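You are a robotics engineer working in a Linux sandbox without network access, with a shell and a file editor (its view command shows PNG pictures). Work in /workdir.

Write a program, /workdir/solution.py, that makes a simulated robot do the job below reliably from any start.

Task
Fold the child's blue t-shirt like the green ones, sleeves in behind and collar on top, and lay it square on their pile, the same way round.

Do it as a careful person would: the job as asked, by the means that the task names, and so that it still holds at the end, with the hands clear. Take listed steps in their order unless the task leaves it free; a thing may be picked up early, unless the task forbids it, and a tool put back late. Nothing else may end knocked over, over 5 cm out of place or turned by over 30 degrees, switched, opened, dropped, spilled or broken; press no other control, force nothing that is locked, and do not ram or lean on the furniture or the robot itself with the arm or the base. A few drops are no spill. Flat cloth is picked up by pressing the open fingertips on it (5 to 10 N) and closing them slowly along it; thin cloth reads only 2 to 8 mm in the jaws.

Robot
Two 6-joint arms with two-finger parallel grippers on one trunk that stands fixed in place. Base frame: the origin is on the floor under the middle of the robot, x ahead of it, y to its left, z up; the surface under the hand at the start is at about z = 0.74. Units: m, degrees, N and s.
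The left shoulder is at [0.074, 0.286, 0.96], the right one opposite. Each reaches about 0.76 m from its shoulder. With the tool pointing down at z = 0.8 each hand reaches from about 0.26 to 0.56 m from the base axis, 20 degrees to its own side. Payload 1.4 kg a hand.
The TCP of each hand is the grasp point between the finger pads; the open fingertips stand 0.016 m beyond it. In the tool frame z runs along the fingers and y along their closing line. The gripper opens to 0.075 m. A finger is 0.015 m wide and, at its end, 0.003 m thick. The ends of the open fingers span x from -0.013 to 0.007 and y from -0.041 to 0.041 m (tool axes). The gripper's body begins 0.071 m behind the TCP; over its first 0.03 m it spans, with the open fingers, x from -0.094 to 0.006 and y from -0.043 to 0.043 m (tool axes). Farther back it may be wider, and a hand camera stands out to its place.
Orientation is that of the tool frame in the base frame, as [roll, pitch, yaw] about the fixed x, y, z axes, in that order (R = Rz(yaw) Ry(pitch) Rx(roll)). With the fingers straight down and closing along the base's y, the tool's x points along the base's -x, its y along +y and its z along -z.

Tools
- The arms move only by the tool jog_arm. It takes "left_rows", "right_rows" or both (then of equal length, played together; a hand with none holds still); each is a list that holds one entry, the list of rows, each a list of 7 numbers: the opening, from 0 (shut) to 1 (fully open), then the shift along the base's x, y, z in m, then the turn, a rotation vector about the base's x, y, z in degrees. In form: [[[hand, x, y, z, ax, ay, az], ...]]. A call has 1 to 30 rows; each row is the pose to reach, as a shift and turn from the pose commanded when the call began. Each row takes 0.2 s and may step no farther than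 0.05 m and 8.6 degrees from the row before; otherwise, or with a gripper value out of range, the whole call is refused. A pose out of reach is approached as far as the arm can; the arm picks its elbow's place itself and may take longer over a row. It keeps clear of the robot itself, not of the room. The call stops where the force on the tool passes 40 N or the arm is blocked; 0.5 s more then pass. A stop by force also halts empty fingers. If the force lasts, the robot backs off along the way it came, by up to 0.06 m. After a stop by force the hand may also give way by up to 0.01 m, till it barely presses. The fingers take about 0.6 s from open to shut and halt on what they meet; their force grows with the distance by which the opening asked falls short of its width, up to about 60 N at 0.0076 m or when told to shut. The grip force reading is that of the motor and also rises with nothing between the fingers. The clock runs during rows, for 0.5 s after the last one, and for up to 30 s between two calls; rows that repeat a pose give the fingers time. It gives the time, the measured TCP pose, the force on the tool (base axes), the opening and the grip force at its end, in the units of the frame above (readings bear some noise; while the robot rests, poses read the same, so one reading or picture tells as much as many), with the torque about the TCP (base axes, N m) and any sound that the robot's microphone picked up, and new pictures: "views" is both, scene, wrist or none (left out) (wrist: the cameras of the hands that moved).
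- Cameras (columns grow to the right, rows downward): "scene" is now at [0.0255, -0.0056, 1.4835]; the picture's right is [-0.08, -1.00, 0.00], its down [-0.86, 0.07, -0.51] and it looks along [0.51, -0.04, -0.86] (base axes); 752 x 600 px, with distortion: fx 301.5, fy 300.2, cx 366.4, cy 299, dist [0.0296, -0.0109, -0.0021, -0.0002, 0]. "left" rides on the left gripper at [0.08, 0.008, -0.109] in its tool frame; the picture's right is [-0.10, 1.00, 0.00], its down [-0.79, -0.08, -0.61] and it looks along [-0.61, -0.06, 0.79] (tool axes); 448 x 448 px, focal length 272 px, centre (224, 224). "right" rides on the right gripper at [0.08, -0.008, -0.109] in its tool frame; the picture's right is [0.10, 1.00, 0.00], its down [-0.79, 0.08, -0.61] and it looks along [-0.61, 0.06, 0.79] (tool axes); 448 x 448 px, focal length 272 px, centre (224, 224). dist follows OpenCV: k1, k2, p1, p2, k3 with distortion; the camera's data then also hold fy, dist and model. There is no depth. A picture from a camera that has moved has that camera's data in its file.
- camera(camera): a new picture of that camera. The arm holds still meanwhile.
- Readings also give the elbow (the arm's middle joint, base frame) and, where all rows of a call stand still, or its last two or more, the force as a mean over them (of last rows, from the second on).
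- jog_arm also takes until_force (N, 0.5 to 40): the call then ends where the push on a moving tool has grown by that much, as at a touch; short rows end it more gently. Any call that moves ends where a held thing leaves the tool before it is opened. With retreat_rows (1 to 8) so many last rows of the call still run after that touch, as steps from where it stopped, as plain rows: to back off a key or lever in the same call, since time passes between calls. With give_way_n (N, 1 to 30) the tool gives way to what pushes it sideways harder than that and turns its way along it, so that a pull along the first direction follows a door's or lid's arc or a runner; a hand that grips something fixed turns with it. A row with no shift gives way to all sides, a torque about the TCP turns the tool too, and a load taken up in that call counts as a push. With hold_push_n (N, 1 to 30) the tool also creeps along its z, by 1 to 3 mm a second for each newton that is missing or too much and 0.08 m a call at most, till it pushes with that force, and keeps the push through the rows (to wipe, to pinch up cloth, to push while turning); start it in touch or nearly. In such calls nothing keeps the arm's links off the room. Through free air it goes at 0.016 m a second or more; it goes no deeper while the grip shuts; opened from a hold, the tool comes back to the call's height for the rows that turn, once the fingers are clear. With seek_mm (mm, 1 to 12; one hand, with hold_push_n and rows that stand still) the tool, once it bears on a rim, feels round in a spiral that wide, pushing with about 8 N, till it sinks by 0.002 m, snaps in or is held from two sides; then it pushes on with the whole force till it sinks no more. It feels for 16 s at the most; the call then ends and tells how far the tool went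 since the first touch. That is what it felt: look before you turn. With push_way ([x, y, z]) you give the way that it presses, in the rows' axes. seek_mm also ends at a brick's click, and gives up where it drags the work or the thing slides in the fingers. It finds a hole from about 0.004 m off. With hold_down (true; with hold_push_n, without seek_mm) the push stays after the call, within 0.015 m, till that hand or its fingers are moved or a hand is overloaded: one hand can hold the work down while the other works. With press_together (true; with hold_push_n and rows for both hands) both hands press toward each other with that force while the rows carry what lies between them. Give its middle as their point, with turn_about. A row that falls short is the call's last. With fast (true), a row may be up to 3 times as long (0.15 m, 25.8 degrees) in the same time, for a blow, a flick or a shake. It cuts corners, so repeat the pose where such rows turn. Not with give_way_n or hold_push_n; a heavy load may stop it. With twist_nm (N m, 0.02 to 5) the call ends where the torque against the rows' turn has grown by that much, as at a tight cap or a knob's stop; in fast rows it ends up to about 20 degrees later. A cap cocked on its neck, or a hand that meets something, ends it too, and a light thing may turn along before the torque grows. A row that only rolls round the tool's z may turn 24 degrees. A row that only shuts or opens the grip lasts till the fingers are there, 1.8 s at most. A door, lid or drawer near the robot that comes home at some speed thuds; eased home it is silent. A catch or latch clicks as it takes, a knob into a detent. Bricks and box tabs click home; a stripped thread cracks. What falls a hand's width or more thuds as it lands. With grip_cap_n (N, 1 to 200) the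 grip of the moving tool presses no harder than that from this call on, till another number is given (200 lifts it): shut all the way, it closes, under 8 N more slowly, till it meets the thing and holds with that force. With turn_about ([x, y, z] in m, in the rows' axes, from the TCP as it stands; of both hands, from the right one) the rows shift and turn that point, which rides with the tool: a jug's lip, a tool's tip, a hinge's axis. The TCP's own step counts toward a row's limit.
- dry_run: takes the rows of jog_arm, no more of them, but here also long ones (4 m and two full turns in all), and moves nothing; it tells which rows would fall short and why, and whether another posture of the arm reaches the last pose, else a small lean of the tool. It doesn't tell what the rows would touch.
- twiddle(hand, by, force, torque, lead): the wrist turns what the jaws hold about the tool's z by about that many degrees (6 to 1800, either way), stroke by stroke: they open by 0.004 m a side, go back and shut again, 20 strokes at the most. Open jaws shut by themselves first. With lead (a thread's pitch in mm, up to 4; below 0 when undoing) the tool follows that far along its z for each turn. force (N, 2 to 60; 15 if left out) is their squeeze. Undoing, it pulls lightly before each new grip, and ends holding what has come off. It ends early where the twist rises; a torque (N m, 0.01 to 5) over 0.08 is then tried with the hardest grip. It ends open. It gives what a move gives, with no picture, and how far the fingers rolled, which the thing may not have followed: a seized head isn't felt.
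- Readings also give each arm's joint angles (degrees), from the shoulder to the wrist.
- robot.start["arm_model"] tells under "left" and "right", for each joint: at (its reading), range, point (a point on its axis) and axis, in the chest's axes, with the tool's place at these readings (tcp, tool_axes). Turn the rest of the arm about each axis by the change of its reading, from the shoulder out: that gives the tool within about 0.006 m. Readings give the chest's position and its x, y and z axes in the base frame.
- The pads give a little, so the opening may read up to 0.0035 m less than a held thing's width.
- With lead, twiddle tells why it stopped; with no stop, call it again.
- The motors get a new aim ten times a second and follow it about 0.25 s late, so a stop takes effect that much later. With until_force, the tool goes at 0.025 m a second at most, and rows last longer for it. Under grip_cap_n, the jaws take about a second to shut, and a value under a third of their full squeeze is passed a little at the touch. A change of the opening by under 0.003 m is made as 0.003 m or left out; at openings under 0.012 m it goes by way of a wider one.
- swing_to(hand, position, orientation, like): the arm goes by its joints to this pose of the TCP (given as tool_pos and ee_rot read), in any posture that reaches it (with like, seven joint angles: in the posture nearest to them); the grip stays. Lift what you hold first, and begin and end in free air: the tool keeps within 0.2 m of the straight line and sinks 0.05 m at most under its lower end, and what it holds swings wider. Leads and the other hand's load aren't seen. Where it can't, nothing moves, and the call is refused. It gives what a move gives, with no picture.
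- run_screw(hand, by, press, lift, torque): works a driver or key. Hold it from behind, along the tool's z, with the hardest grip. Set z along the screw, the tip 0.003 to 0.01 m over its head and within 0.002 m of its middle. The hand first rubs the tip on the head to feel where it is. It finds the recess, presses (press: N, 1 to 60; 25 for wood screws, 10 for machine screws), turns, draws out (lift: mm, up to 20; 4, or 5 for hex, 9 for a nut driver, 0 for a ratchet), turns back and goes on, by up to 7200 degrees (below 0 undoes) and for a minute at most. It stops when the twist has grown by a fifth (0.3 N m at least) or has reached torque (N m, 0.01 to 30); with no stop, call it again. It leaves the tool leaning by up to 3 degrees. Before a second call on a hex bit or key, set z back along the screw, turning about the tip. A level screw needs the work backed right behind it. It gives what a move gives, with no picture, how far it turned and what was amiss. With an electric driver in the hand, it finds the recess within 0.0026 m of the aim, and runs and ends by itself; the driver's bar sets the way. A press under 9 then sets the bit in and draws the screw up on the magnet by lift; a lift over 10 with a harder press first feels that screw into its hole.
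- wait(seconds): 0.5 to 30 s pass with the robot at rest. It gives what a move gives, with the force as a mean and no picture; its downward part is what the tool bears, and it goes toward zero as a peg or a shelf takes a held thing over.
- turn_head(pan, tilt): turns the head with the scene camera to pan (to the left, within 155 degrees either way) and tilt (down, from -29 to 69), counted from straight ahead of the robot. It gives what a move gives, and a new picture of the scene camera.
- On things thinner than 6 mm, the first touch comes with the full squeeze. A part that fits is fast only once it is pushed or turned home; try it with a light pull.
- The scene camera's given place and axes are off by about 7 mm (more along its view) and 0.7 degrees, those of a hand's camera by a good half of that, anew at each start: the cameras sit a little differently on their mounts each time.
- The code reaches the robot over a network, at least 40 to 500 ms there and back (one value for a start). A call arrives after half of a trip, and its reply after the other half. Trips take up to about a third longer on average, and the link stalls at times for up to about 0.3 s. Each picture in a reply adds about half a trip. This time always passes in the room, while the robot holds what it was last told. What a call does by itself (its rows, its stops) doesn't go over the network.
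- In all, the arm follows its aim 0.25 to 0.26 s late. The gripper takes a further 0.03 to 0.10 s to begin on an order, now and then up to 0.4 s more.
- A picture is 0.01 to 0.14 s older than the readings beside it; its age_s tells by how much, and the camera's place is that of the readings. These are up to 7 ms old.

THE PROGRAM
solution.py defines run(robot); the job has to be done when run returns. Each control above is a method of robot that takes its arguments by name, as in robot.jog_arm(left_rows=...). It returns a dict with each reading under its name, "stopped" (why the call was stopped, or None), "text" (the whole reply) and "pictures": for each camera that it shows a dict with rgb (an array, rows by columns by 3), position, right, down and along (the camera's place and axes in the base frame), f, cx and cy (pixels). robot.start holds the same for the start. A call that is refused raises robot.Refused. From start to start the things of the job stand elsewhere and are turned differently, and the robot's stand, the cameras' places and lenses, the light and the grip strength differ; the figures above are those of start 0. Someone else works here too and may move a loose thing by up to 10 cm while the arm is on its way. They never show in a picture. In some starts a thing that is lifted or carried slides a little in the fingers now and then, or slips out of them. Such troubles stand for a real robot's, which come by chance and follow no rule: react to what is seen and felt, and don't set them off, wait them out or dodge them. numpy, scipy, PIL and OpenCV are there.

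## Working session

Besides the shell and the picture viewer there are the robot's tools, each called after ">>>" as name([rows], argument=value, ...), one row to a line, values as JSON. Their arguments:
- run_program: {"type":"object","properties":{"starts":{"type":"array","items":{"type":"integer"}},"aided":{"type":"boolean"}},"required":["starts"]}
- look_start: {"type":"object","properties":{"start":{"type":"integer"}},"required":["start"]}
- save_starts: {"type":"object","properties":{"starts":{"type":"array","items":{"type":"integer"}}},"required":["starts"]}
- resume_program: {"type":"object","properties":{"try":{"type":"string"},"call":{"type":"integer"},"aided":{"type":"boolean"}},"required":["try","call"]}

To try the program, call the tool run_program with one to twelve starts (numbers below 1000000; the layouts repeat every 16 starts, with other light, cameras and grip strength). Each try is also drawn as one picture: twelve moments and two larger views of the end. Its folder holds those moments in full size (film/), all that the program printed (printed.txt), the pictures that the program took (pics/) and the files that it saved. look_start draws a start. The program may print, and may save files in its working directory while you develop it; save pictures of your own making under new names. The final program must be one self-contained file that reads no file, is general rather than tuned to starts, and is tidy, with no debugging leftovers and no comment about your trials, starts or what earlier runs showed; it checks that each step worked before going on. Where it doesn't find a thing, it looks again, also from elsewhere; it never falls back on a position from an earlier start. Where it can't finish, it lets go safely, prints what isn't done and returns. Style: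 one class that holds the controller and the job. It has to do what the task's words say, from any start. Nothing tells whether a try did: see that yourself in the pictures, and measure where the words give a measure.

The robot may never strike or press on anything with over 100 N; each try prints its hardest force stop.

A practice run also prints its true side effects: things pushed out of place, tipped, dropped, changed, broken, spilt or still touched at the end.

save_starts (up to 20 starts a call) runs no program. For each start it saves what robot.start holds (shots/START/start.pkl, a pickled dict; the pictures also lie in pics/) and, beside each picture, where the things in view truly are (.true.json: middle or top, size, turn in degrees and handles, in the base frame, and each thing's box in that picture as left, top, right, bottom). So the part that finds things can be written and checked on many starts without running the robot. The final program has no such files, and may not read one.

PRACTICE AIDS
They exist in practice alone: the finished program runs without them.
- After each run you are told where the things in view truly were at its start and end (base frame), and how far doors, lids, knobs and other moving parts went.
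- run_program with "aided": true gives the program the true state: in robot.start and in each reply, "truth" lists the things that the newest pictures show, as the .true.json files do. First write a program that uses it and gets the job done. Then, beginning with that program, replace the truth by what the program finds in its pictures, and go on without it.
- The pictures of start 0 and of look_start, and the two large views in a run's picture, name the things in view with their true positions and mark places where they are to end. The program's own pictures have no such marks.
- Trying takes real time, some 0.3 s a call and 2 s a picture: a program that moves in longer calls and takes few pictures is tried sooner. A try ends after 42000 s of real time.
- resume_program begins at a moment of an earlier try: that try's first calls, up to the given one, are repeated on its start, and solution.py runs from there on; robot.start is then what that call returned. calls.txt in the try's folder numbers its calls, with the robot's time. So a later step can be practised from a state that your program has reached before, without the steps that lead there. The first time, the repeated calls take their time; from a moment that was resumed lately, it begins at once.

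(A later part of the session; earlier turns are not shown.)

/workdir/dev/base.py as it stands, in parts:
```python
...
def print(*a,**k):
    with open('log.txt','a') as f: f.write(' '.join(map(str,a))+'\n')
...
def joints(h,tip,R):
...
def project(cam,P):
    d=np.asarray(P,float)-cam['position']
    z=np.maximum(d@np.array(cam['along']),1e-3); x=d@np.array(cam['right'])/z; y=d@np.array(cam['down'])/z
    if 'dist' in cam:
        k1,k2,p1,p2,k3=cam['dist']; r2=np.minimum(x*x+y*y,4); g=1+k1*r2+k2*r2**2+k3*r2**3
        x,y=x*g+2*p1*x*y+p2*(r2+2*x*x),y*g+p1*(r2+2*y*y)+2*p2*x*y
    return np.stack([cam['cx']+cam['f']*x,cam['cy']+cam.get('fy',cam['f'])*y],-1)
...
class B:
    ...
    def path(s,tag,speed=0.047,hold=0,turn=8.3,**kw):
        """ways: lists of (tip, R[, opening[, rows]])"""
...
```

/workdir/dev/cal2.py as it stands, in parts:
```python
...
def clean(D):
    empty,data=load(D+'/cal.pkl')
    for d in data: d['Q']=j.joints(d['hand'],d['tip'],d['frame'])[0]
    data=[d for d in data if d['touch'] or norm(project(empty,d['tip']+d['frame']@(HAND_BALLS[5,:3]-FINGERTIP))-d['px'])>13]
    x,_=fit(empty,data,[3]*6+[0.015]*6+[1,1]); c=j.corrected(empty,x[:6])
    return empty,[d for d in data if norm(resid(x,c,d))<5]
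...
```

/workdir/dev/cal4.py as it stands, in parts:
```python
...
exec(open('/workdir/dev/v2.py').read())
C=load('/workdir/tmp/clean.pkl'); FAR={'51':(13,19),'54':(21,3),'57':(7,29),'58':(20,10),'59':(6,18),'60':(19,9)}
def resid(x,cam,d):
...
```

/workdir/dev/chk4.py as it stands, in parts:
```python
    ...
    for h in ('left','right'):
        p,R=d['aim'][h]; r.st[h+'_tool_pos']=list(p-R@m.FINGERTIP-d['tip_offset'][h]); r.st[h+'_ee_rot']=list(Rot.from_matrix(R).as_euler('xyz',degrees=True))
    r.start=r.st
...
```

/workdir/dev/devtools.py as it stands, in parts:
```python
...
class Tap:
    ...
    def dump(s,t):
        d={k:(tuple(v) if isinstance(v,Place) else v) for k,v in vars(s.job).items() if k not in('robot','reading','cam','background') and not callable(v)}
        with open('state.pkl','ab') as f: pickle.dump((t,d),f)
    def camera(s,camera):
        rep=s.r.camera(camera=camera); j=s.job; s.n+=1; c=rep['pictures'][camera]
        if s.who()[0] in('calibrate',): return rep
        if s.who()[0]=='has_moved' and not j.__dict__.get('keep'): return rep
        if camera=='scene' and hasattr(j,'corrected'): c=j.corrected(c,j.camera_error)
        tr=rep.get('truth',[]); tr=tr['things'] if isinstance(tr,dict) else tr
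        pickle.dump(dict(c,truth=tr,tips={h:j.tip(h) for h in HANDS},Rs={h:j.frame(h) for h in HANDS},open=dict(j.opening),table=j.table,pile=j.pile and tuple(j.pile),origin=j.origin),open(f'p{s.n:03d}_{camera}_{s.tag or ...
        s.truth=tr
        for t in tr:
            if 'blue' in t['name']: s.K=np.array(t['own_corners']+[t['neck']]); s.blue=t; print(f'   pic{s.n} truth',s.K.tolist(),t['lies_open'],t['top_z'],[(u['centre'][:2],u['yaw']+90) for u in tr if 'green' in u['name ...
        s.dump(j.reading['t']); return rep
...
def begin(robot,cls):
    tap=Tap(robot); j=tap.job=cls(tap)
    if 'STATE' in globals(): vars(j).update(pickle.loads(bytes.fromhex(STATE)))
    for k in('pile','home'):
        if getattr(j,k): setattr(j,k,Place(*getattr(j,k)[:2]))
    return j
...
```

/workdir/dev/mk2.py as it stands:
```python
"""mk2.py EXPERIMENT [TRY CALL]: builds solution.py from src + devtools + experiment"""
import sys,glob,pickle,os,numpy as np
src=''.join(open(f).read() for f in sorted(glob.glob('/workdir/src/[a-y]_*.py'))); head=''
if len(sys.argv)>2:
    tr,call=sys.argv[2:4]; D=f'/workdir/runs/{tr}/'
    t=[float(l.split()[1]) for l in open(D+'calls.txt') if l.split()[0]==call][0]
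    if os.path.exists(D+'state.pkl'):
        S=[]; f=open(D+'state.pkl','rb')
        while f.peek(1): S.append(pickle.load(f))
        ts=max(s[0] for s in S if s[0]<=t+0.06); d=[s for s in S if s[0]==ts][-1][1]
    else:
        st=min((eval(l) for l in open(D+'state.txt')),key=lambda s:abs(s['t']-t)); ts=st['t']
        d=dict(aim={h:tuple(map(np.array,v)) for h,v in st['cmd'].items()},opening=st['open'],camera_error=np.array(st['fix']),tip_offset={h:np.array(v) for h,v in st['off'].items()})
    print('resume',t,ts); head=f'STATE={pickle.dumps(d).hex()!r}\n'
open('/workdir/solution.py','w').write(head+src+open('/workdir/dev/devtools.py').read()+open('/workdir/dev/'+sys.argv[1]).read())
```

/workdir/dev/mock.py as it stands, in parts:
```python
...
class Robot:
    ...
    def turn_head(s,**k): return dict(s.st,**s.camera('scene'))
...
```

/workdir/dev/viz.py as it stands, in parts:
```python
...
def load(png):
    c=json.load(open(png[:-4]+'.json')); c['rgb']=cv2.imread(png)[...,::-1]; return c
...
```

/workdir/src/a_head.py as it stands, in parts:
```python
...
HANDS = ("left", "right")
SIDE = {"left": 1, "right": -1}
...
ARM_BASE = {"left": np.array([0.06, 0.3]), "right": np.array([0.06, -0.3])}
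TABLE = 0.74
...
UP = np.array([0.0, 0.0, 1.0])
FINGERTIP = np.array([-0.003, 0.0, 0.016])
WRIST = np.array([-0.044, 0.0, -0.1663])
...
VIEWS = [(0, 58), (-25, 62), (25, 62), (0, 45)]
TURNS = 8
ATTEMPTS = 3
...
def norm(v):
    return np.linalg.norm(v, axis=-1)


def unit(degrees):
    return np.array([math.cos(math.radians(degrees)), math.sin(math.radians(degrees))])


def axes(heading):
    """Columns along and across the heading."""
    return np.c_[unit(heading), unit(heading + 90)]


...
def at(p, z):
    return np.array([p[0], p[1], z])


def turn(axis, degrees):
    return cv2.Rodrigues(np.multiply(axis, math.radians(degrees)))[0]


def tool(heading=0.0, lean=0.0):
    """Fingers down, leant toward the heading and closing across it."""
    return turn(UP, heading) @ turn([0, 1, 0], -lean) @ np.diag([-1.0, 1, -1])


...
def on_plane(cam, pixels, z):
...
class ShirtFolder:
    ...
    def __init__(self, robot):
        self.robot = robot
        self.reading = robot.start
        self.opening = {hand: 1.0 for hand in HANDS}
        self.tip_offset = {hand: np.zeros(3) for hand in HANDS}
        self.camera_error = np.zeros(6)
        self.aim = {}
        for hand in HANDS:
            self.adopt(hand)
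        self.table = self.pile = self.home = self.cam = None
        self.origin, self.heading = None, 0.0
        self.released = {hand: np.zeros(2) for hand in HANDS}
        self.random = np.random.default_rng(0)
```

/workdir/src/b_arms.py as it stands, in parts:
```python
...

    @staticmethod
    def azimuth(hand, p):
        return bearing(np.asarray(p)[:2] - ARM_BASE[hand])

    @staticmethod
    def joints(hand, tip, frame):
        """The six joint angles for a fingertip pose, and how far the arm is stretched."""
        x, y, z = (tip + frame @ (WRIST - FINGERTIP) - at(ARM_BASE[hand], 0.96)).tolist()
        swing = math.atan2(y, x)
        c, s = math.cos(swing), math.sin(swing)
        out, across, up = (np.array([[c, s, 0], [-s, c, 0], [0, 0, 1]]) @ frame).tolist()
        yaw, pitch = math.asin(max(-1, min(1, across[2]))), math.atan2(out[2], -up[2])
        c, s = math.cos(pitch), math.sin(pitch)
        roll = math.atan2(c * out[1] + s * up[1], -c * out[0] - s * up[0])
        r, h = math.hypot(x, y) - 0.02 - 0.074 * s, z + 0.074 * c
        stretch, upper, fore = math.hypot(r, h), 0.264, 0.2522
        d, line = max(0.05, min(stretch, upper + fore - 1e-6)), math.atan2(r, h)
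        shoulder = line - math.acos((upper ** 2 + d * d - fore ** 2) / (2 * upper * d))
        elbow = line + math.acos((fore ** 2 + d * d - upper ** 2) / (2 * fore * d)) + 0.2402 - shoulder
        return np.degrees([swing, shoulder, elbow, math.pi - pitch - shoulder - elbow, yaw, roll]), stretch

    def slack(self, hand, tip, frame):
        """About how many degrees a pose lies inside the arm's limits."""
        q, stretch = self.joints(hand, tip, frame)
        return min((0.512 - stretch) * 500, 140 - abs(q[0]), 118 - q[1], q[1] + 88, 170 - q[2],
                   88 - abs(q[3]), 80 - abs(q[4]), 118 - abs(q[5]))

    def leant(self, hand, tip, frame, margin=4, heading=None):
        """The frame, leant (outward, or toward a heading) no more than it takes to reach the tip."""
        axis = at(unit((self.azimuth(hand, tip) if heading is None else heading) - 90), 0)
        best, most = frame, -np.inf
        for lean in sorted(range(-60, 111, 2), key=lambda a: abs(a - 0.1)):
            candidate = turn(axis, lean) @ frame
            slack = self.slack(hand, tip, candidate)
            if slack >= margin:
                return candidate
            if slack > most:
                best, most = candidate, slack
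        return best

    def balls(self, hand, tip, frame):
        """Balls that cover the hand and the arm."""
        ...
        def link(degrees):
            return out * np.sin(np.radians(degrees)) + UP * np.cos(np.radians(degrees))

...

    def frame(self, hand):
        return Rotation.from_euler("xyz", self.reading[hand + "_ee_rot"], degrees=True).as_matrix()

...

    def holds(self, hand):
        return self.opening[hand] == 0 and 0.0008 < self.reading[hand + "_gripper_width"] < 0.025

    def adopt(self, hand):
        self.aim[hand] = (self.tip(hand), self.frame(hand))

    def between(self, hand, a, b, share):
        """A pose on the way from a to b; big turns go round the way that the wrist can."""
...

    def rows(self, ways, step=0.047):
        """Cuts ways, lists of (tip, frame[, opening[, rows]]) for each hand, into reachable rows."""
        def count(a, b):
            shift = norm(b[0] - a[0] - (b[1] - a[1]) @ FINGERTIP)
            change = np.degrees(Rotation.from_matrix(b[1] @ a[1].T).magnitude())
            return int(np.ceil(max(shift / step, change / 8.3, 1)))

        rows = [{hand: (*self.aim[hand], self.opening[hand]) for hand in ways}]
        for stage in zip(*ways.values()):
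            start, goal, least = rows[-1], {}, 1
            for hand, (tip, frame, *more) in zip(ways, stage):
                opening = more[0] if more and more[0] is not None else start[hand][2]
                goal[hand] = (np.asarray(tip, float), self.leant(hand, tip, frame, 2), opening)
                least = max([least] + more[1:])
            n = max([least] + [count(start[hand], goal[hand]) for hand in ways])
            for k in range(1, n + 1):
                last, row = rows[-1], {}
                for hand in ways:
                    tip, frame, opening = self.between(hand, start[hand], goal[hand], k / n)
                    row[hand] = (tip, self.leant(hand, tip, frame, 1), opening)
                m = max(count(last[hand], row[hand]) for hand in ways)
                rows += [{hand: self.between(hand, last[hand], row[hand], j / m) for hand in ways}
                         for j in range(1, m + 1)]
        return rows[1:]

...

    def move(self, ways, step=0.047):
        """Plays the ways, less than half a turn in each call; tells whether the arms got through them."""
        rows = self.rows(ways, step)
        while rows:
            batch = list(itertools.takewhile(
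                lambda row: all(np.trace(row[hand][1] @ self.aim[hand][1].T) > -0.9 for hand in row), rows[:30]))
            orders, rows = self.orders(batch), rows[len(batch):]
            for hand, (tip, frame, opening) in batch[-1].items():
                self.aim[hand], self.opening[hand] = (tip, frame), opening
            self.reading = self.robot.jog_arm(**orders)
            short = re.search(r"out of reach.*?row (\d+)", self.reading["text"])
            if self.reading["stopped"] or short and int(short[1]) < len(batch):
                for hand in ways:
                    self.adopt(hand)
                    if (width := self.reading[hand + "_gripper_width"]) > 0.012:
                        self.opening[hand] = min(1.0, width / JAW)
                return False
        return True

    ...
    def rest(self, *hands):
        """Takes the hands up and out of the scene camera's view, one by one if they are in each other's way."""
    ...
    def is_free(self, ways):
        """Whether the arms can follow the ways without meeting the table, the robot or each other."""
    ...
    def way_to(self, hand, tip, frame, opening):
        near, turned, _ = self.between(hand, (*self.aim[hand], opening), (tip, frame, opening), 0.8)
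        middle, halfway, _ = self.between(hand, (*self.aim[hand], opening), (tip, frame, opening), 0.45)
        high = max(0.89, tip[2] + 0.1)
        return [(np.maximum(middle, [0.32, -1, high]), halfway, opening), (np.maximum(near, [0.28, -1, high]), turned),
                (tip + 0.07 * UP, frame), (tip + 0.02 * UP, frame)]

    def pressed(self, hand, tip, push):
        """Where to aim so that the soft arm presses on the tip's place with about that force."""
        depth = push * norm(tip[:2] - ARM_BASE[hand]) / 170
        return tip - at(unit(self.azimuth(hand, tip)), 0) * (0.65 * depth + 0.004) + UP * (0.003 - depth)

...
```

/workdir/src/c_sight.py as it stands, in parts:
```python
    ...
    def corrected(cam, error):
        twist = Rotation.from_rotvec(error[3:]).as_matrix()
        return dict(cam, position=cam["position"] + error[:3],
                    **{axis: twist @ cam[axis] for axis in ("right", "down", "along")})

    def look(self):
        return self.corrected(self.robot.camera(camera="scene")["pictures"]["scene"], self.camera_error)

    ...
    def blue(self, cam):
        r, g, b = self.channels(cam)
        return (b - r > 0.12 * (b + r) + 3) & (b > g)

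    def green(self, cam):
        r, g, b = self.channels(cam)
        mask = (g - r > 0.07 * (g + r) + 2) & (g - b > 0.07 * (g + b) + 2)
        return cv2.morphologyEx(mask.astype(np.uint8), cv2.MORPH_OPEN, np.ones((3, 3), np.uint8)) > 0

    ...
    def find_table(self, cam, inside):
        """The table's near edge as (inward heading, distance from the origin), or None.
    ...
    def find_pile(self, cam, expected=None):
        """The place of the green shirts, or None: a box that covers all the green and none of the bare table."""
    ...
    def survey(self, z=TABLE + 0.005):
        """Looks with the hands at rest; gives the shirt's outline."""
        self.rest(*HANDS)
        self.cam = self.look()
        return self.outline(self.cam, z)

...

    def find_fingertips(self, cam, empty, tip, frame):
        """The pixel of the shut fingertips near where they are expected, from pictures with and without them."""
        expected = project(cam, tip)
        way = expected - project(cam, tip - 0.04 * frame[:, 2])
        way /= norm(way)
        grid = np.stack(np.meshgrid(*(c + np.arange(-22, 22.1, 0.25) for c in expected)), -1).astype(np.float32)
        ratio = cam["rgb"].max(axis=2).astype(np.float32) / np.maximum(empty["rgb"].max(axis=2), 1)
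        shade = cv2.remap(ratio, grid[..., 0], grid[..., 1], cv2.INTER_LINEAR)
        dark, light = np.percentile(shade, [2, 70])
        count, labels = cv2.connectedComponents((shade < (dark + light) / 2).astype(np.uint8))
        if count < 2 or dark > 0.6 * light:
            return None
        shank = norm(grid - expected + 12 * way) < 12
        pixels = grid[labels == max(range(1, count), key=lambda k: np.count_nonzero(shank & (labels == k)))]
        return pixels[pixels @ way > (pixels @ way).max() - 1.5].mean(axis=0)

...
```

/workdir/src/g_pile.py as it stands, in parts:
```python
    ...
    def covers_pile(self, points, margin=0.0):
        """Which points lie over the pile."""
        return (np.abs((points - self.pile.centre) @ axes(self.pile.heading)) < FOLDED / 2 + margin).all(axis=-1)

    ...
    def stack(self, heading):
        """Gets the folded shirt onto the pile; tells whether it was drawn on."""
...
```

```bash
cd /workdir; cat > dev/cal5.py <<'EOF'
import sys,glob; sys.path.insert(0,'/workdir/dev'); from lib import *
cols=[]
for s in('57','60'):
    empty,data=load(f'/workdir/runs/038_start{s}/cal.pkl'); f=open(f'/workdir/runs/035_start{s}/state.pkl','rb')
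    while f.peek(1): S=pickle.load(f)[1]
    cam=j.corrected(empty,S['camera_error'])
    for h in HANDS:
        cols.append([str(((on_plane(cam,d['px'],d['tip'][2])[0]-(d['tip']+0.007*d['frame'][:,0])[:2])@axes(j.azimuth(h,d['tip']))*1000).round().astype(int)).ljust(12) if d['px'] is not None else '-'.ljust(12) for d in data if d['hand']==h])
for d,*r in zip(data,*cols): print(str(d['cmd']).ljust(26),*r)
EOF
python dev/cal5.py
```

```text
(0.4, 32, 0, 0, 0)         [6 5]        [-24  21]    [-10  -3]    [ 0 -6]     
(0.28, 32, 0, 0, 0)        [7 6]        [-16  24]    [-10   0]    [-1 -7]     
(0.34, 32, 0, 0, 0)        [6 6]        [-17  24]    [-10  -2]    [-1 -7]     
(0.4, 32, 0, 0, 0)         [6 5]        [-24  22]    [-11  -4]    [ 1 -7]     
(0.44, 32, 0, 0, 0)        [7 5]        [-31  19]    [-10  -5]    [ 0 -6]     
(0.48, 32, 0, 0, 0)        [5 4]        [-40  18]    [-16  -6]    [-2 -6]     
(0.44, 32, 0, 0, 0)        [6 4]        [-31  18]    [-11  -4]    [-1 -6]     
(0.4, 32, 0, 0, 0)         [6 3]        [-23  20]    [-11  -2]    [ 0 -6]     
(0.34, 32, 0, 0, 0)        [6 4]        [-17  24]    [-10  -1]    [ 0 -6]     
(0.28, 32, 0, 0, 0)        [7 5]        [-16  24]    [-10   0]    [-1 -7]     
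(0.4, 32, 0, 0, 0)         [6 4]        [-23  22]    [-10  -4]    [ 1 -7]     
(0.4, 32, -10, 0, 0)       -            [-25  17]    [-6 -3]      [ 2 -7]     
(0.4, 32, -5, 0, 0)        -            [-22  18]    [-8 -3]      [ 1 -7]     
(0.4, 32, 0, 0, 0)         [6 4]        [-24  21]    [-11  -3]    [ 0 -6]     
(0.4, 32, 5, 0, 0)         [6 4]        [-25  24]    [-13  -4]    [-1 -7]     
(0.4, 32, 10, 0, 0)        [5 4]        [-28  27]    [-15  -4]    [-2 -6]     
(0.4, 32, 20, 0, 0)        [4 4]        [-33  29]    [-19  -5]    [-3 -6]     
(0.4, 32, 40, 0, 0)        [10 -8]      [-19  45]    [-11 -21]    [3 9]       
(0.4, 32, 20, 0, 0)        [5 4]        [-33  30]    [-19  -5]    [-3 -6]     
(0.4, 32, 10, 0, 0)        [5 5]        [ -3 -23]    [-14  -4]    [-1 -6]     
(0.4, 32, 5, 0, 0)         [6 5]        [-26  26]    [-13  -4]    [-1 -7]     
(0.4, 32, 0, 0, 0)         [6 5]        [-24  22]    [-10  -3]    [ 0 -7]     
(0.4, 32, -5, 0, 0)        -            [-22  19]    [-8 -3]      [ 2 -7]     
(0.4, 32, 0, 0, 0)         [6 4]        [-23  22]    [-10  -4]    [-1 -6]     
(0.4, 32, 0, 10, 0)        -            [-24  19]    [-9 -2]      [ 0 -7]     
(0.4, 32, 0, 30, 0)        -            [-21  13]    [10 16]      [ 10 -20]   
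(0.4, 32, 0, 10, 0)        -            [-24  20]    [-8 -3]      [ 1 -5]     
(0.4, 32, 0, 0, 0)         [6 4]        [-23  22]    [-10  -4]    [ 0 -6]     
(0.4, 32, 0, -10, 0)       [6 4]        [-22  24]    [-12  -4]    [ 0 -6]     
(0.4, 32, 0, -30, 0)       [7 5]        [-15  29]    [-12  -8]    [ 2 -7]     
(0.4, 32, 0, -10, 0)       [6 5]        [-22  23]    [-12  -5]    [ 0 -8]     
(0.4, 32, 0, 0, 0)         [5 4]        [-23  21]    [-10  -2]    [ 0 -7]     
(0.4, 42, 0, 0, 0)         [7 4]        [-27  26]    [-13  -4]    [ 1 -8]     
(0.4, 32, 0, 0, 0)         [6 4]        [-23  22]    [-10  -3]    [ 1 -7]     
(0.4, 22, 0, 0, 0)         [6 5]        [-20  18]    [-8 -3]      [ 2 -7]     
(0.4, 32, 0, 0, 0)         [6 4]        [-24  22]    [-10  -2]    [ 1 -7]     
(0.4, 32, 0, 0, 45)        [10  1]      [-22  23]    [-6 -5]      [ 4 -4]     
(0.4, 32, 0, 0, 90)        [10 -6]      [-24  31]    [  2 -24]    [3 4]       
(0.4, 32, 0, 0, 0)         [6 4]        [-24  22]    [-10  -4]    [ 0 -6]     
(0.4, 32, 0, 0, -45)       [6 3]        [-23  26]    [-14  -5]    [ 0 -6]     
(0.4, 32, 0, 0, -90)       [6 4]        [-24  30]    [-17  -7]    [-1 -7]     
(0.4, 32, 0, 0, 0)         [6 5]        [-23  21]    [-11  -2]    [ 0 -7]     
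(0.45, 32, 50, 0, -70)     [-64 -34]    [-48  37]    [-73 -43]    [-61  23]   
(0.55, 32, 50, 0, -70)     [-47 -42]    [-55  42]    [-71 -47]    [-54  27]   
(0.62, 32, 50, 0, -70)     [-46 -45]    [-56  45]    [-67 -51]    [-49  30]   
(0.67, 32, 50, 0, -70)     [-49 -46]    [-63  45]    [-66 -53]    [-44  32]   
(0.62, 32, 50, 0, -70)     [-44 -46]    [-55  45]    [-65 -52]    [-46  31]   
(0.55, 32, 50, 0, -70)     [-44 -43]    [-52  43]    [-68 -48]    [-52  28]   
(0.45, 32, 50, 0, -70)     [-62 -35]    [-51   6]    [-72 -43]    [-60  24]   
```

```bash
cd /workdir; cat > dev/cal6.py <<'EOF'
import sys,glob; sys.path.insert(0,'/workdir/dev'); from lib import *
C=load('/workdir/tmp/clean.pkl'); FAR={'51':(13,19),'54':(21,3),'57':(7,29),'58':(20,10),'59':(6,18),'60':(19,9)}
def forward(base,q):
    q=np.radians(q); out=np.c_[np.cos(q[:,0]),np.sin(q[:,0]),0*q[:,0]]; link=lambda a: out*np.sin(a)[:,None]+UP*np.cos(a)[:,None]; p=q[:,1:4].sum(1)
    frame=(Rotation.from_euler('ZYXZ'[:3],np.c_[q[:,0],p,-q[:,4]])*Rotation.from_euler('Z',q[:,5:6])).as_matrix()
    return base+0.02*out+0.264*link(q[:,1])+0.2522*link(q[:,1]+q[:,2]-0.2402)+0.074*link(p)+frame@(FINGERTIP-WRIST),frame
def tau(q,F):
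    q=np.radians(q); p=q[:,1:4].sum(1); a,b,c=np.sin(q[:,1]),np.sin(q[:,1]+q[:,2]-0.24),np.sin(p)
    t3=c*(0.074*(11-F)+np.cos(q[:,4])*(0.07*7-0.18*F))+0.04*F*np.cos(q[:,5]); t2=t3+b*0.252*(19.5-F); t1=t2+a*0.264*(30-F); t4=np.sin(q[:,4])*np.cos(p)*(0.07*7-0.18*F)
    return np.c_[0*a,t1,t2,t3,t4,0*a]
for s,(empty,data) in C.items():
    if s in('57','60'):
        for d in load(f'/workdir/runs/038_start{s}/cal.pkl')[1]:
            if d['px'] is not None and d['cmd'][2]<30 and d['cmd'][3]<20 and d['cmd'][4]<80: data.append(dict(d,touch=0,Q=j.joints(d['hand'],d['tip'],d['frame'])[0]))
    Q=np.array([d['Q'] for d in data]); K=np.array([HANDS.index(d['hand']) for d in data]); T=np.array([d['touch'] for d in data])>0; B=np.array([at(ARM_BASE[d['hand']],0.96) for d in data]); PX=np.array([d['px'] for d in data if not d['touch']])
    ref=j.joints('left',np.array([0.36,0.3,0.8]),tool())[0][None]
    for nm,sig,F in(('off',[3,3,5,8,4,4]+[0]*10,0),('off+base',[3,3,5,8,4,4]+[0]*4+[0.02]*3+[0]*3,0),('sag0',[3,3,5,8,4,4]+[1,1,5,5]+[0]*6,0),('sag4',[3,3,5,8,4,4]+[1,1,5,5]+[0]*6,4),('gain',[3,3,5,8,4,4]+[0]*7+[0.1]*3,0)):
        S=np.array([0.007]*3+[0.01]*3+sig*2); free=S>0; TA=tau(Q,F*T)-tau(ref,0)
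        def full(z): x=np.zeros(len(S)); x[free]=z*S[free]; return x
        def G(z):
            x=full(z); y=x[6:].reshape(2,-1)[K]; dq=y[:,:6].copy(); dq[:,1:5]+=TA[:,1:5]*y[:,6:10]; dq[:,1:4]+=(Q-ref)[:,1:4]*y[:,13:16]; t,f=forward(B+y[:,10:13],Q+dq)
            return np.r_[(project(j.corrected(empty,x[:6]),(t+f@[0.005,0,-0.003])[~T])-PX).ravel(),(t[T,2]-0.007*np.abs(f[T,2,0])-TABLE)/0.002,z]
        r=least_squares(G,np.zeros(free.sum()),loss='cauchy',f_scale=2); x=full(r.x); m=np.array([1]*10+[1000]*3+[100]*3)
        print(s,f'{nm:9s}{r.cost:6.1f} cam',np.round(x[:6]*1000).astype(int),*[(y*m)[np.array(sig)>0].round(1) for y in x[6:].reshape(2,-1)])
EOF
time python dev/cal6.py
```

```text
51 off        11.0 cam [-11  -3   6 -12   2 -13] [-0.4  0.4 -0.5  1.3 -0.2  4.6] [-0.5  0.5 -0.5  2.4  1.2  1.4]
51 off+base    8.8 cam [ -3  -1   6 -12  -2  -1] [ 0.2  0.4 -0.1  0.7 -0.6  4.6  6.4  6.4  1.6] [ 0.3  0.4  0.2  1.9  1.   1.6 15.8  2.   1.5]
51 sag0       10.3 cam [-10  -3   7 -13   3 -13] [-0.3 -0.3  0.2  0.8 -0.4  4.9  0.1 -0.1  0.9  0.1] [-0.4  0.1  0.1  1.7  1.2  1.3  0.  -0.1  1.   2. ]
51 sag4       10.2 cam [ -9  -3   5 -13   4 -13] [-0.3  0.   0.1  0.9 -0.5  4.9  0.   0.2  0.8  0. ] [-0.4  0.4 -0.   1.8  1.2  1.4 -0.   0.2  0.9 -0.8]
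51 gain       10.1 cam [ -9  -3   3 -13   5 -12] [-0.4 -0.1  0.6  0.1 -0.3  4.5 -2.1 -2.8 -2.5] [-0.3  0.3  0.1  1.8  1.2  1.3 -1.3 -1.5 -0.6]
54 off        14.6 cam [-3  2 -1 14  1 12] [ 2.2  0.8 -0.8  4.1 -3.   1.2] [ 0.7  0.4 -0.8  0.3  2.4 -2.5]
54 off+base   10.4 cam [-1  1  4 11 -2  0] [ 1.4  0.7 -0.2  3.1 -3.   0.6  9.6  1.   1.5] [  0.5   0.6   0.3  -2.4   2.4  -2.4  -0.7 -11.4   4.6]
54 sag0       13.3 cam [-3  2  0 13  0 12] [ 2.2  0.4 -0.3  3.4 -2.8  0.9  0.   0.   0.8 -1.6] [ 0.7 -1.   0.9 -1.1  2.2 -2.3  0.2 -0.6  1.  -1.1]
54 sag4       12.9 cam [-2  2 -2 13  2 12] [ 2.2  0.5 -0.2  3.2 -2.8  1.   0.   0.2  1.  -1.5] [ 0.7 -0.9  1.2 -1.9  2.1 -2.4  0.2 -0.2  1.1 -1.2]
54 gain       13.2 cam [-3  3 -4 13  2 12] [ 2.2  0.3  0.1  3.  -2.8  0.8 -1.3 -1.8 -0.9] [ 0.8 -0.6  0.7 -1.4  2.3 -2.3  0.2 -1.   1.2]
57 off        92.9 cam [ -3  -3  10  -7  34 -38] [-3.  -0.1  0.  -1.6  0.1  3.6] [-3.8  4.1 -5.9 13.8  4.2 -6.8]
57 off+base   76.7 cam [-1 -1  3 -8 26  0] [-0.5  0.2  0.9 -2.4 -0.4  4.  -3.7  0.5  5. ] [ -1.7   2.5  -8.8  17.7   4.2  -6.7  17.3   6.7 -23.4]
57 sag0       84.5 cam [ -5  -4   8  -6  31 -37] [-2.9 -0.9  1.3 -3.5 -0.1  3.9  0.1  0.1  1.1 -1.7] [-3.9  6.2 -8.1 16.1  4.6 -7.1 -0.2 -0.3 -1.5  1.4]
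57 sag4       87.5 cam [ -4  -4  11  -6  33 -38] [-3.  -0.8  1.  -2.6  0.1  3.6  0.1 -0.5  1.8 -1.7] [-3.7  6.4 -8.9 16.2  4.2 -7.2 -0.3  0.5 -2.6  1.2]
57 gain       77.0 cam [-11  -7   7  -1  22 -39] [-2.8 -0.5  0.  -1.2 -0.5  4.2  2.4  1.6 -1.7] [-3.8  5.2 -6.4 12.7  3.7 -6.6 -2.7  0.3  7.2]
58 off        13.3 cam [-12  -4   7   7   5  11] [ 0.8  0.6 -0.7  4.3 -2.2  1.5] [ 0.5  0.1  0.9  0.1 -0.7 -1.4]
58 off+base    8.2 cam [-2 -1  3  9  1  1] [ 0.1 -0.1 -1.6  6.1 -1.7  1.  16.6  2.1 -9.3] [-0.6  0.8  1.5 -1.5 -0.  -2.   4.8  6.5  8.1]
58 sag0        9.6 cam [-11  -3   6   8   6  14] [ 0.7  0.8 -0.7  4.2 -1.6  1.2 -0.1 -0.2  2.8  1.3] [ 0.4 -1.2  2.3 -1.6  0.5 -2.5  0.1  0.1  1.9 -0. ]
58 sag4       10.2 cam [-10  -4   6   9   8  10] [ 0.5  0.5 -0.3  3.5 -1.8  1.6 -0.1  0.2  3.  -0.3] [ 0.1 -1.3  2.8 -1.5  0.6 -2.4  0.2 -0.2  1.9  0.2]
58 gain       10.2 cam [-11  -3   9   5   4  18] [ 1.2  1.3 -1.4  4.9 -1.7  1.  -0.7  0.2 -0.4] [ 0.6 -0.8  1.3 -0.3 -0.2 -1.9  1.6 -0.5 -5.2]
59 off        11.1 cam [-2 -2 -1 -1 -1 -3] [-0.4  0.  -0.  -0.1 -0.3 -4.2] [-1.5  0.8 -0.5  2.9  3.1 -2.6]
59 off+base    9.6 cam [-1 -1 -1 -1 -1  1] [-0.2  0.9  1.  -1.8 -0.4 -4.5  0.8  3.9 10.7] [-1.3  0.7 -0.5  2.9  3.2 -2.4  3.8  1.3 -0.5]
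59 sag0        8.1 cam [-1 -1  0 -2  0 -3] [-0.3 -1.3  1.5 -2.   0.2 -4.5  0.1  0.1  1.1 -2.1] [-1.3  0.1  0.4  1.9  2.7 -2.   0.1 -0.4  2.2 -0.8]
59 sag4        8.7 cam [-1  0 -1 -3  2  0] [-0.  -1.2  1.5 -1.3 -0.2 -4.4  0.2 -0.2  0.7 -0.7] [-1.1  0.1  0.5  1.8  2.8 -1.8  0.1 -0.3  2.2 -1.4]
59 gain        8.3 cam [-2 -1  0 -1  0 -3] [-0.3 -1.3  1.5 -1.5  0.1 -4.2  0.8 -1.2 -3.4] [-1.3  0.5  0.1  2.   2.7 -2.6 -1.3 -1.5 -3.7]
60 off        41.5 cam [ 0 -9 15  5 19 17] [ 0.7  0.6 -0.3  4.1  2.2  2.7] [ 1.3  0.4 -0.4  0.2 -0.  -1.5]
60 off+base   35.4 cam [-1 -2  7  5  9  1] [ 0.2  0.8  0.1  4.   2.2  2.7 10.5  1.8  3.6] [ 0.   0.8  0.3 -0.4 -0.3 -0.9 -0.5 12.4  5.1]
60 sag0       36.0 cam [  2 -11  17   6  21  16] [ 0.7 -0.6  1.1  2.2  1.9  3.7  0.1 -0.3  2.4 -1.1] [ 1.3 -0.1  0.3 -1.2 -0.6 -1.5  0.   0.3  0.7 -2.2]
60 sag4       37.5 cam [  4 -10  16   5  24  17] [ 0.7 -0.5  1.2  2.4  2.   3.5  0.2 -0.3  2.1 -0.6] [ 1.3 -0.2  0.5 -1.  -0.2 -1.7  0.1 -0.1  1.2 -2.6]
60 gain       36.1 cam [ 0 -8 13  2 18 18] [ 0.8 -0.4  1.3  2.   1.9  3.7 -1.8 -3.1 -5.2] [ 1.4 -0.3  0.5 -0.6 -0.1 -1.8  0.1 -1.  -3.1]
real	0m5.685s
user	0m5.789s
sys	0m0.072s
```

```bash
cd /workdir; python - <<'EOF'
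import re
def sub(f,a,b):
    s=open(f).read(); assert s.count(a)==1,(f,a,s.count(a)); open(f,'w').write(s.replace(a,b))
def between(f,a,b,new):
    s=open(f).read(); i=s.index(a); k=s.index(b,i) if b else len(s); open(f,'w').write(s[:i]+new+s[k:])
open('dev/ed.py','w').write('''def sub(f,a,b):
    f='/workdir/src/'+f; s=open(f).read(); assert s.count(a)==1,(f,a,s.count(a)); open(f,'w').write(s.replace(a,b))
def between(f,a,b,new):
    f='/workdir/src/'+f; s=open(f).read(); i=s.index(a); k=s.index(b,i) if b else len(s); open(f,'w').write(s[:i]+new+s[k:])
''')
exec(open('dev/ed.py').read())
sub('a_head.py','self.tip_offset = {hand: np.zeros(3) for hand in HANDS}','self.joint_error = {hand: np.zeros(6) for hand in HANDS}')
sub('a_head.py','TURNS = 8','''# Postures of the left hand, like those of the work, that are shown to the camera: x, y, heading and lean.
POSTURES = [(0.48, 0.45, 10, 0), (0.34, 0.24, -10, 0), (0.3, 0.08, -115, 30), (0.4, 0.0, -40, 0), (0.5, 0.08, -90, 30),
            (0.69, 0.08, -85, 35), (0.66, 0.25, -60, 50), (0.66, 0.2, 60, 35), (0.53, 0.22, 10, 0), (0.42, 0.22, 50, 25)]
TURNS = 8''')
between('b_arms.py','    def slack(','    def leant(','''    def converted(self, hand, pose, way):
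        """A pose as the motors read it turned into the true one (way 1), or the reverse (way -1)."""
        q = self.joints(hand, *pose[:2])[0] + way * self.joint_error[hand]
        slopes, lengths = np.radians([90, q[1], q[1] + q[2], q[1:4].sum()]) - [0, 0, 0.2402, 0], [0.02, 0.264, 0.2522, 0.074]
        frame = tool(q[0], 180 - q[1:4].sum()) @ turn([1, 0, 0], -q[4]) @ turn(UP, q[5])
        wrist = at(ARM_BASE[hand] + np.sin(slopes) @ lengths * unit(q[0]), 0.96 + np.cos(slopes) @ lengths)
        return wrist + frame @ (FINGERTIP - WRIST), frame, *pose[2:]

    def slack(self, hand, tip, frame):
        """About how many degrees a pose lies inside the arm's limits."""
        q, stretch = self.joints(hand, tip, frame)
        q, longest = q - self.joint_error[hand], 0.512 - 0.0007 * max(self.joint_error[hand][2], 0)
        return min((longest - stretch) * 500, 140 - abs(q[0]), 118 - q[1], q[1] + 88, 170 - q[2],
                   88 - abs(q[3]), 80 - abs(q[4]), 118 - abs(q[5]))

''')
between('b_arms.py','    def frame(self','    def holds(','''    def pose(self, hand):
        """Where the fingertips truly are, and the tool's frame."""
        frame = Rotation.from_euler("xyz", self.reading[hand + "_ee_rot"], degrees=True).as_matrix()
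        return self.converted(hand, (self.reading[hand + "_tool_pos"] + frame @ FINGERTIP, frame), 1)

    def tip(self, hand):
        return self.pose(hand)[0]

''')
sub('b_arms.py','''    def adopt(self, hand):
        self.aim[hand] = (self.tip(hand), self.frame(hand))

''','')
sub('b_arms.py','''                    self.adopt(hand)
                    if (width''','''                    self.aim[hand] = self.pose(hand)
                    if (width''')
sub('b_arms.py','self.adopt(hand)','self.aim[hand] = self.pose(hand)')
sub('a_head.py','''        self.aim = {}
        for hand in HANDS:
            self.adopt(hand)
''','''        self.aim = {hand: self.pose(hand) for hand in HANDS}
''')
between('b_arms.py','    def rows(','    def move(','''    def rows(self, ways, step=0.044):
        """Cuts ways, lists of (tip, frame[, opening[, rows]]) for each hand, into reachable rows."""
        def count(a, b, shift, degrees):
            change = np.degrees(Rotation.from_matrix(b[1] @ a[1].T).magnitude())
            return math.ceil(max(norm(b[0] - a[0] - (b[1] - a[1]) @ FINGERTIP) / shift, change / degrees, 1))

        def split(a, b):
            if all(count(self.converted(hand, a[hand], -1), self.converted(hand, b[hand], -1), 0.0495, 8.5) == 1
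                   for hand in ways):
                return [b]
            middle = {hand: self.between(hand, a[hand], b[hand], 0.5) for hand in ways}
            return split(a, middle) + split(middle, b)

        rows = [{hand: (*self.aim[hand], self.opening[hand]) for hand in ways}]
        for stage in zip(*ways.values()):
            start, goal, least = rows[-1], {}, 1
            for hand, (tip, frame, *more) in zip(ways, stage):
                opening = more[0] if more and more[0] is not None else start[hand][2]
                goal[hand] = (np.asarray(tip, float), self.leant(hand, tip, frame, 2), opening)
                least = max([least] + more[1:])
            n = max([least] + [count(start[hand], goal[hand], step, 8) for hand in ways])
            for k in range(1, n + 1):
                row = {}
                for hand in ways:
                    tip, frame, opening = self.between(hand, start[hand], goal[hand], k / n)
                    row[hand] = (tip, self.leant(hand, tip, frame, 1), opening)
                rows += split(rows[-1], row)
        return rows[1:]

    def orders(self, rows):
        """The rows as the robot takes them."""
        orders = {}
        for hand in rows[0]:
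            (tip0, frame0), table, last = self.converted(hand, self.aim[hand], -1), [], np.zeros(3)
            for tip, frame, opening in (self.converted(hand, row[hand], -1) for row in rows):
                change = Rotation.from_matrix(frame @ frame0.T).as_rotvec(degrees=True)
                last = change * (1 - 360 / norm(change)) if norm(change - last) > 180 else change
                table.append([float(opening), *(tip - tip0 - (frame - frame0) @ FINGERTIP).tolist(), *last.tolist()])
            orders[hand + "_rows"] = [table]
        return orders

''')
s=open('src/b_arms.py').read().replace('step=0.047','step=0.044'); open('src/b_arms.py','w').write(s)
between('c_sight.py','    def find_fingertips(',None,'''    @staticmethod
    def pointing(cam, tip, frame):
        """The fingertips' pixel and the way that they point in the picture."""
        way = project(cam, tip) - project(cam, tip - 0.04 * frame[:, 2])
        return project(cam, tip), way / norm(way)

    def stands_out(self, hand, tip, frame):
        """Whether the camera would see the fingertips well ahead of the rest of the hand."""
        (pixel, way), balls = self.pointing(self.cam, tip, frame), self.balls(hand, tip, frame)[2:]
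        offsets = (project(self.cam, balls[:, :3]) - pixel) * norm(tip - self.cam["position"]) / self.cam["f"]
        return ((norm(offsets) > balls[:, 3] + 0.09) | (offsets @ way < -balls[:, 3])).all()

    def find_fingertips(self, cam, tip, frame):
        """The shut fingertips' foremost point in the tool frame and its pixel, or None; the last survey is the backdrop."""
        expected, way = self.pointing(cam, tip, frame)
        grid = np.stack(np.meshgrid(*(c + np.arange(-24, 24.1, 0.25) for c in expected)), -1).astype(np.float32)
        ratio = cam["rgb"].max(axis=2).astype(np.float32) / np.maximum(self.cam["rgb"].max(axis=2), 1)
        shade = cv2.remap(ratio, grid[..., 0], grid[..., 1], cv2.INTER_LINEAR)
        dark, light = np.percentile(shade, [2, 70])
        mask = (shade < (dark + light) / 2) & (norm(grid - expected) < 24)
        count, labels = cv2.connectedComponents(mask.astype(np.uint8))
        if count < 2 or dark > 0.6 * light:
            return None
        shank = norm(grid - expected + 12 * way) < 12
        pixels = grid[labels == max(range(1, count), key=lambda k: np.count_nonzero(shank & (labels == k)))]
        corner = np.clip((project(cam, tip + 0.006 * frame[:, 0]) - expected) @ way, -1, 1)
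        return np.array([0.006 * corner, 0, -0.003]), pixels[pixels @ way > (pixels @ way).max() - 1.5].mean(axis=0)

    def show_hand(self, hand):
        """Shows the fingertips to the scene camera before a plain backdrop; gives poses, points and pixels."""
        level = self.cam["rgb"].max(axis=2)
        plain = (level > 0.55 * np.median(level)) & ~self.blue(self.cam) & ~self.green(self.cam)
        plain = cv2.erode(plain.astype(np.uint8), np.ones((25, 25), np.uint8))
        shifts, seen = sorted(np.mgrid[-8:9, -8:9].reshape(2, -1).T * 0.025, key=norm), []
        for x, y, heading, lean in POSTURES:
            for tip in (at(shift + [x, y * SIDE[hand]], 0.85) for shift in shifts):
                if tip[0] < 0.27 or not map_coordinates(plain, project(self.cam, tip)[::-1, None], order=0)[0]:
                    continue
                pose = tip, self.leant(hand, tip, tool(heading * SIDE[hand], lean))
                way = {hand: [(*pose, 0.0), (*pose, 0.0, 2)]}
                if self.slack(hand, *pose) > 3 and self.stands_out(hand, *pose) and self.is_free(way):
                    if self.move(way) and (found := self.find_fingertips(self.look(), *self.pose(hand))):
                        seen.append((self.pose(hand), *found))
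                    break
        self.rest(hand)
        return seen

    def calibrate(self):
        """Fits the scene camera's mounting error and the errors of the joints' readings."""
        seen = {hand: self.show_hand(hand) for hand in HANDS}

        def misfit(x):
            self.camera_error, self.joint_error = x[:6], dict(zip(HANDS, x[6:].reshape(2, 6)))
            cam, parts = self.corrected(self.cam, x[:6]), [x / ([0.007] * 3 + [0.01] * 3 + [3, 3, 5, 8, 4, 4] * 2)]
            for hand in HANDS:
                for pose, point, pixel in seen[hand]:
                    tip, frame = self.converted(hand, pose, 1)
                    parts.append(project(cam, tip + frame @ point) - pixel)
                for tip in (at(ARM_BASE[hand] + [reach, 0], TABLE) for reach in (0.32, 0.42)):
                    parts.append((self.converted(hand, (tip, tool()), 1)[0] - tip) / [0.008, 0.008, 0.0015])
            return np.concatenate(parts)

        x = np.zeros(18)
        for loss in ("soft_l1", "cauchy"):
            x = least_squares(misfit, x, loss=loss, f_scale=2, x_scale=[0.01] * 6 + [1] * 12).x
        misfit(x)
        self.aim = {hand: self.converted(hand, self.aim[hand], 1) for hand in HANDS}
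''')
s=open('dev/devtools.py').read().replace("j.frame(h)","j.pose(h)[1]").replace("in('calibrate',)","in('show_hand',)"); open('dev/devtools.py','w').write(s)
EOF
grep -n "self.frame(\|adopt\|tip_offset" src/*.py dev/devtools.py dev/chk4.py dev/mk2.py
cat > dev/v4.py <<'EOF'
class J(ShirtFolder):
    def find_fingertips(j,cam,tip,frame):
        r=super().find_fingertips(cam,tip,frame); u,v=np.clip(project(cam,tip).astype(int),40,[711,559])
        DATA.append(dict(hand=min(HANDS,key=lambda h:norm(j.tip(h)-tip)),tip=tip,frame=frame,found=r,o=(u-40,v-40),crop=cam['rgb'][v-40:v+40,u-40:u+40].copy())); return r
DATA=[]
def run(robot):
    j=begin(robot,J); j.rest(*HANDS); j.reading=robot.turn_head(pan=0,tilt=58); O=j.survey(); empty=j.cam; t=time.time(); j.calibrate()
    pickle.dump((empty,DATA,j.camera_error,j.joint_error),open('cal.pkl','wb')); print('CAL',time.time()-t,j.camera_error*1000,j.joint_error)
    O=j.survey(); j.table=j.find_table(j.cam,O.mean(axis=0)); j.pile=j.find_pile(j.cam); print('PILE',j.pile)
    if j.table is None or j.pile is None or abs(j.table[0])>10 or abs(O.mean(axis=0)[1])>0.22: return
    for hand in HANDS:
        for x,y,hd,lean in((0.69,0.145,0,0),(0.36,0.23,0,0),(0.32,0.08,-115,30)):
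            p=np.array([x,y*SIDE[hand]]); tip=at(p,TABLE); frame=j.leant(hand,tip,tool(hd*SIDE[hand],lean),4,hd*SIDE[hand]); c=j.balls(hand,tip,frame)[5]
            if any(cv2.pointPolygonTest(O.astype(np.float32),q.tolist(),True)>-0.03 or j.covers_pile(q,0.03) for q in([p,c[:2]] if c[2]<0.84 else [p])): continue
            j.move({hand:j.way_to(hand,tip,frame,0.0)+[(j.pressed(hand,tip,0),frame,None,2),(j.pressed(hand,tip,5),frame,None,2),(j.pressed(hand,tip,5),frame,None,2)]}); print('TOUCH',hand,p,np.round((j.tip(hand)-tip)*1000))
            j.move({hand:[(at(p,0.88),frame)]})
        j.rest(hand)
EOF
sed -i "s/-d\['tip_offset'\]\[h\]//; s/step=0.047/step=0.044/" dev/chk4.py
python dev/mk2.py v4.py; time python dev/chk4.py 9 runs/035_start57/p001* 2>&1
```

```text
dev/chk4.py:16:        p,R=d['aim'][h]; r.st[h+'_tool_pos']=list(p-R@m.FINGERTIP-d['tip_offset'][h]); r.st[h+'_ee_rot']=list(Rot.from_matrix(R).as_euler('xyz',degrees=True))
dev/mk2.py:13:        d=dict(aim={h:tuple(map(np.array,v)) for h,v in st['cmd'].items()},opening=st['open'],camera_error=np.array(st['fix']),tip_offset={h:np.array(v) for h,v in st['off'].items()})
show_hand<calibrate t=6.2 w=0 |l [0.48 0.45 0.85] e[0 0 0] F[1 1 1] w4.0
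show_hand<calibrate t=8.5 w=0 |l [0.34 0.24 0.85] e[0 0 0] F[1 1 1] w4.0
show_hand<calibrate t=12.4 w=0 |l [0.3  0.08 0.85] e[0 0 0] F[1 1 1] w4.0
show_hand<calibrate t=15.5 w=0 |l [0.375 0.125 0.85 ] e[0 0 0] F[1 1 1] w4.0
show_hand<calibrate t=18.2 w=0 |l [0.5   0.105 0.85 ] e[0 0 0] F[1 1 1] w4.0
show_hand<calibrate t=20.3 w=1 |l [0.69 0.08 0.85] e[0 0 0] F[1 1 1] w4.0
show_hand<calibrate t=22.4 w=1 |l [0.66 0.25 0.85] e[0 0 0] F[1 1 1] w4.0
show_hand<calibrate t=26.7 w=1 |l [0.61 0.3  0.85] e[0 0 0] F[1 1 1] w4.0
show_hand<calibrate t=29.4 w=1 |l [0.505 0.22  0.85 ] e[0 0 0] F[1 1 1] w4.0
show_hand<calibrate t=31.7 w=1 |l [0.545 0.12  0.85 ] e[0 0 0] F[1 1 1] w4.0
show_hand<calibrate t=38.1 w=1 |r [ 0.48 -0.45  0.85] e[0 0 0] F[ 0 -1  1] w4.0
show_hand<calibrate t=40.6 w=1 |r [ 0.29 -0.24  0.85] e[0 0 0] F[ 0 -1  1] w4.0
show_hand<calibrate t=44.5 w=1 |r [ 0.3  -0.08  0.85] e[0 0 0] F[ 0 -1  1] w4.0
show_hand<calibrate t=47.6 w=1 |r [ 0.375 -0.125  0.85 ] e[0 0 0] F[ 0 -1  1] w4.0
show_hand<calibrate t=50.3 w=1 |r [ 0.5  -0.13  0.85] e[0 0 0] F[ 0 -1  1] w4.0
show_hand<calibrate t=52.4 w=1 |r [ 0.69 -0.08  0.85] e[0 0 0] F[ 0 -1  1] w4.0
show_hand<calibrate t=54.5 w=1 |r [ 0.66 -0.25  0.85] e[0 0 0] F[ 0 -1  1] w4.0
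show_hand<calibrate t=58.8 w=2 |r [ 0.61 -0.3   0.85] e[0 0 0] F[ 0 -1  1] w4.0
show_hand<calibrate t=61.5 w=2 |r [ 0.555 -0.32   0.85 ] e[0 0 0] F[ 0 -1  1] w4.0
show_hand<calibrate t=63.8 w=2 |r [ 0.545 -0.12   0.85 ] e[0 0 0] F[ 0 -1  1] w4.0
CAL 1.7957055568695068 [0. 0. 0. 0. 0. 0.] {'left': array([0., 0., 0., 0., 0., 0.]), 'right': array([0., 0., 0., 0., 0., 0.])}
PILE Place(centre=array([ 0.483, -0.371]), heading=np.float64(0.7783577121307133))
run<<module> t=73.0 w=2 |l [0.674 0.149 0.724] e[0 0 0] F[1 1 1] w4.0
TOUCH left [0.69  0.145] [-16.   4. -16.]
run<<module> t=74.5 w=2 |l [0.69  0.145 0.88 ] e[0 0 0] F[1 1 1] w4.0
run<<module> t=78.8 w=2 |l [0.35  0.232 0.734] e[0 0 0] F[1 1 1] w4.0
TOUCH left [0.36 0.23] [-10.   2.  -6.]
run<<module> t=80.3 w=2 |l [0.36 0.23 0.88] e[0 0 0] F[1 1 1] w4.0
run<<module> t=85.8 w=2 |l [0.312 0.087 0.733] e[0 0 0] F[1 1 1] w4.0
TOUCH left [0.32 0.08] [-8.  7. -7.]
run<<module> t=87.3 w=2 |l [0.32 0.08 0.88] e[0 0 0] F[1 1 1] w4.0
run<<module> t=98.8 w=3 |r [ 0.674 -0.149  0.724] e[0 0 0] F[ 0 -1  1] w4.0
TOUCH right [ 0.69  -0.145] [-16.  -4. -16.]
run<<module> t=100.3 w=3 |r [ 0.69  -0.145  0.88 ] e[0 0 0] F[ 0 -1  1] w4.0
run<<module> t=104.6 w=3 |r [ 0.35  -0.232  0.734] e[0 0 0] F[ 0 -1  1] w4.0
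TOUCH right [ 0.36 -0.23] [-10.  -2.  -6.]
run<<module> t=106.1 w=3 |r [ 0.36 -0.23  0.88] e[0 0 0] F[ 0 -1  1] w4.0
run<<module> t=111.6 w=3 |r [ 0.312 -0.087  0.733] e[0 0 0] F[ 0 -1  1] w4.0
TOUCH right [ 0.32 -0.08] [-8. -7. -7.]
run<<module> t=113.1 w=3 |r [ 0.32 -0.08  0.88] e[0 0 0] F[ 0 -1  1] w4.0
 ok 119.10000000000001
real	0m3.242s
user	0m3.243s
sys	0m0.151s
```

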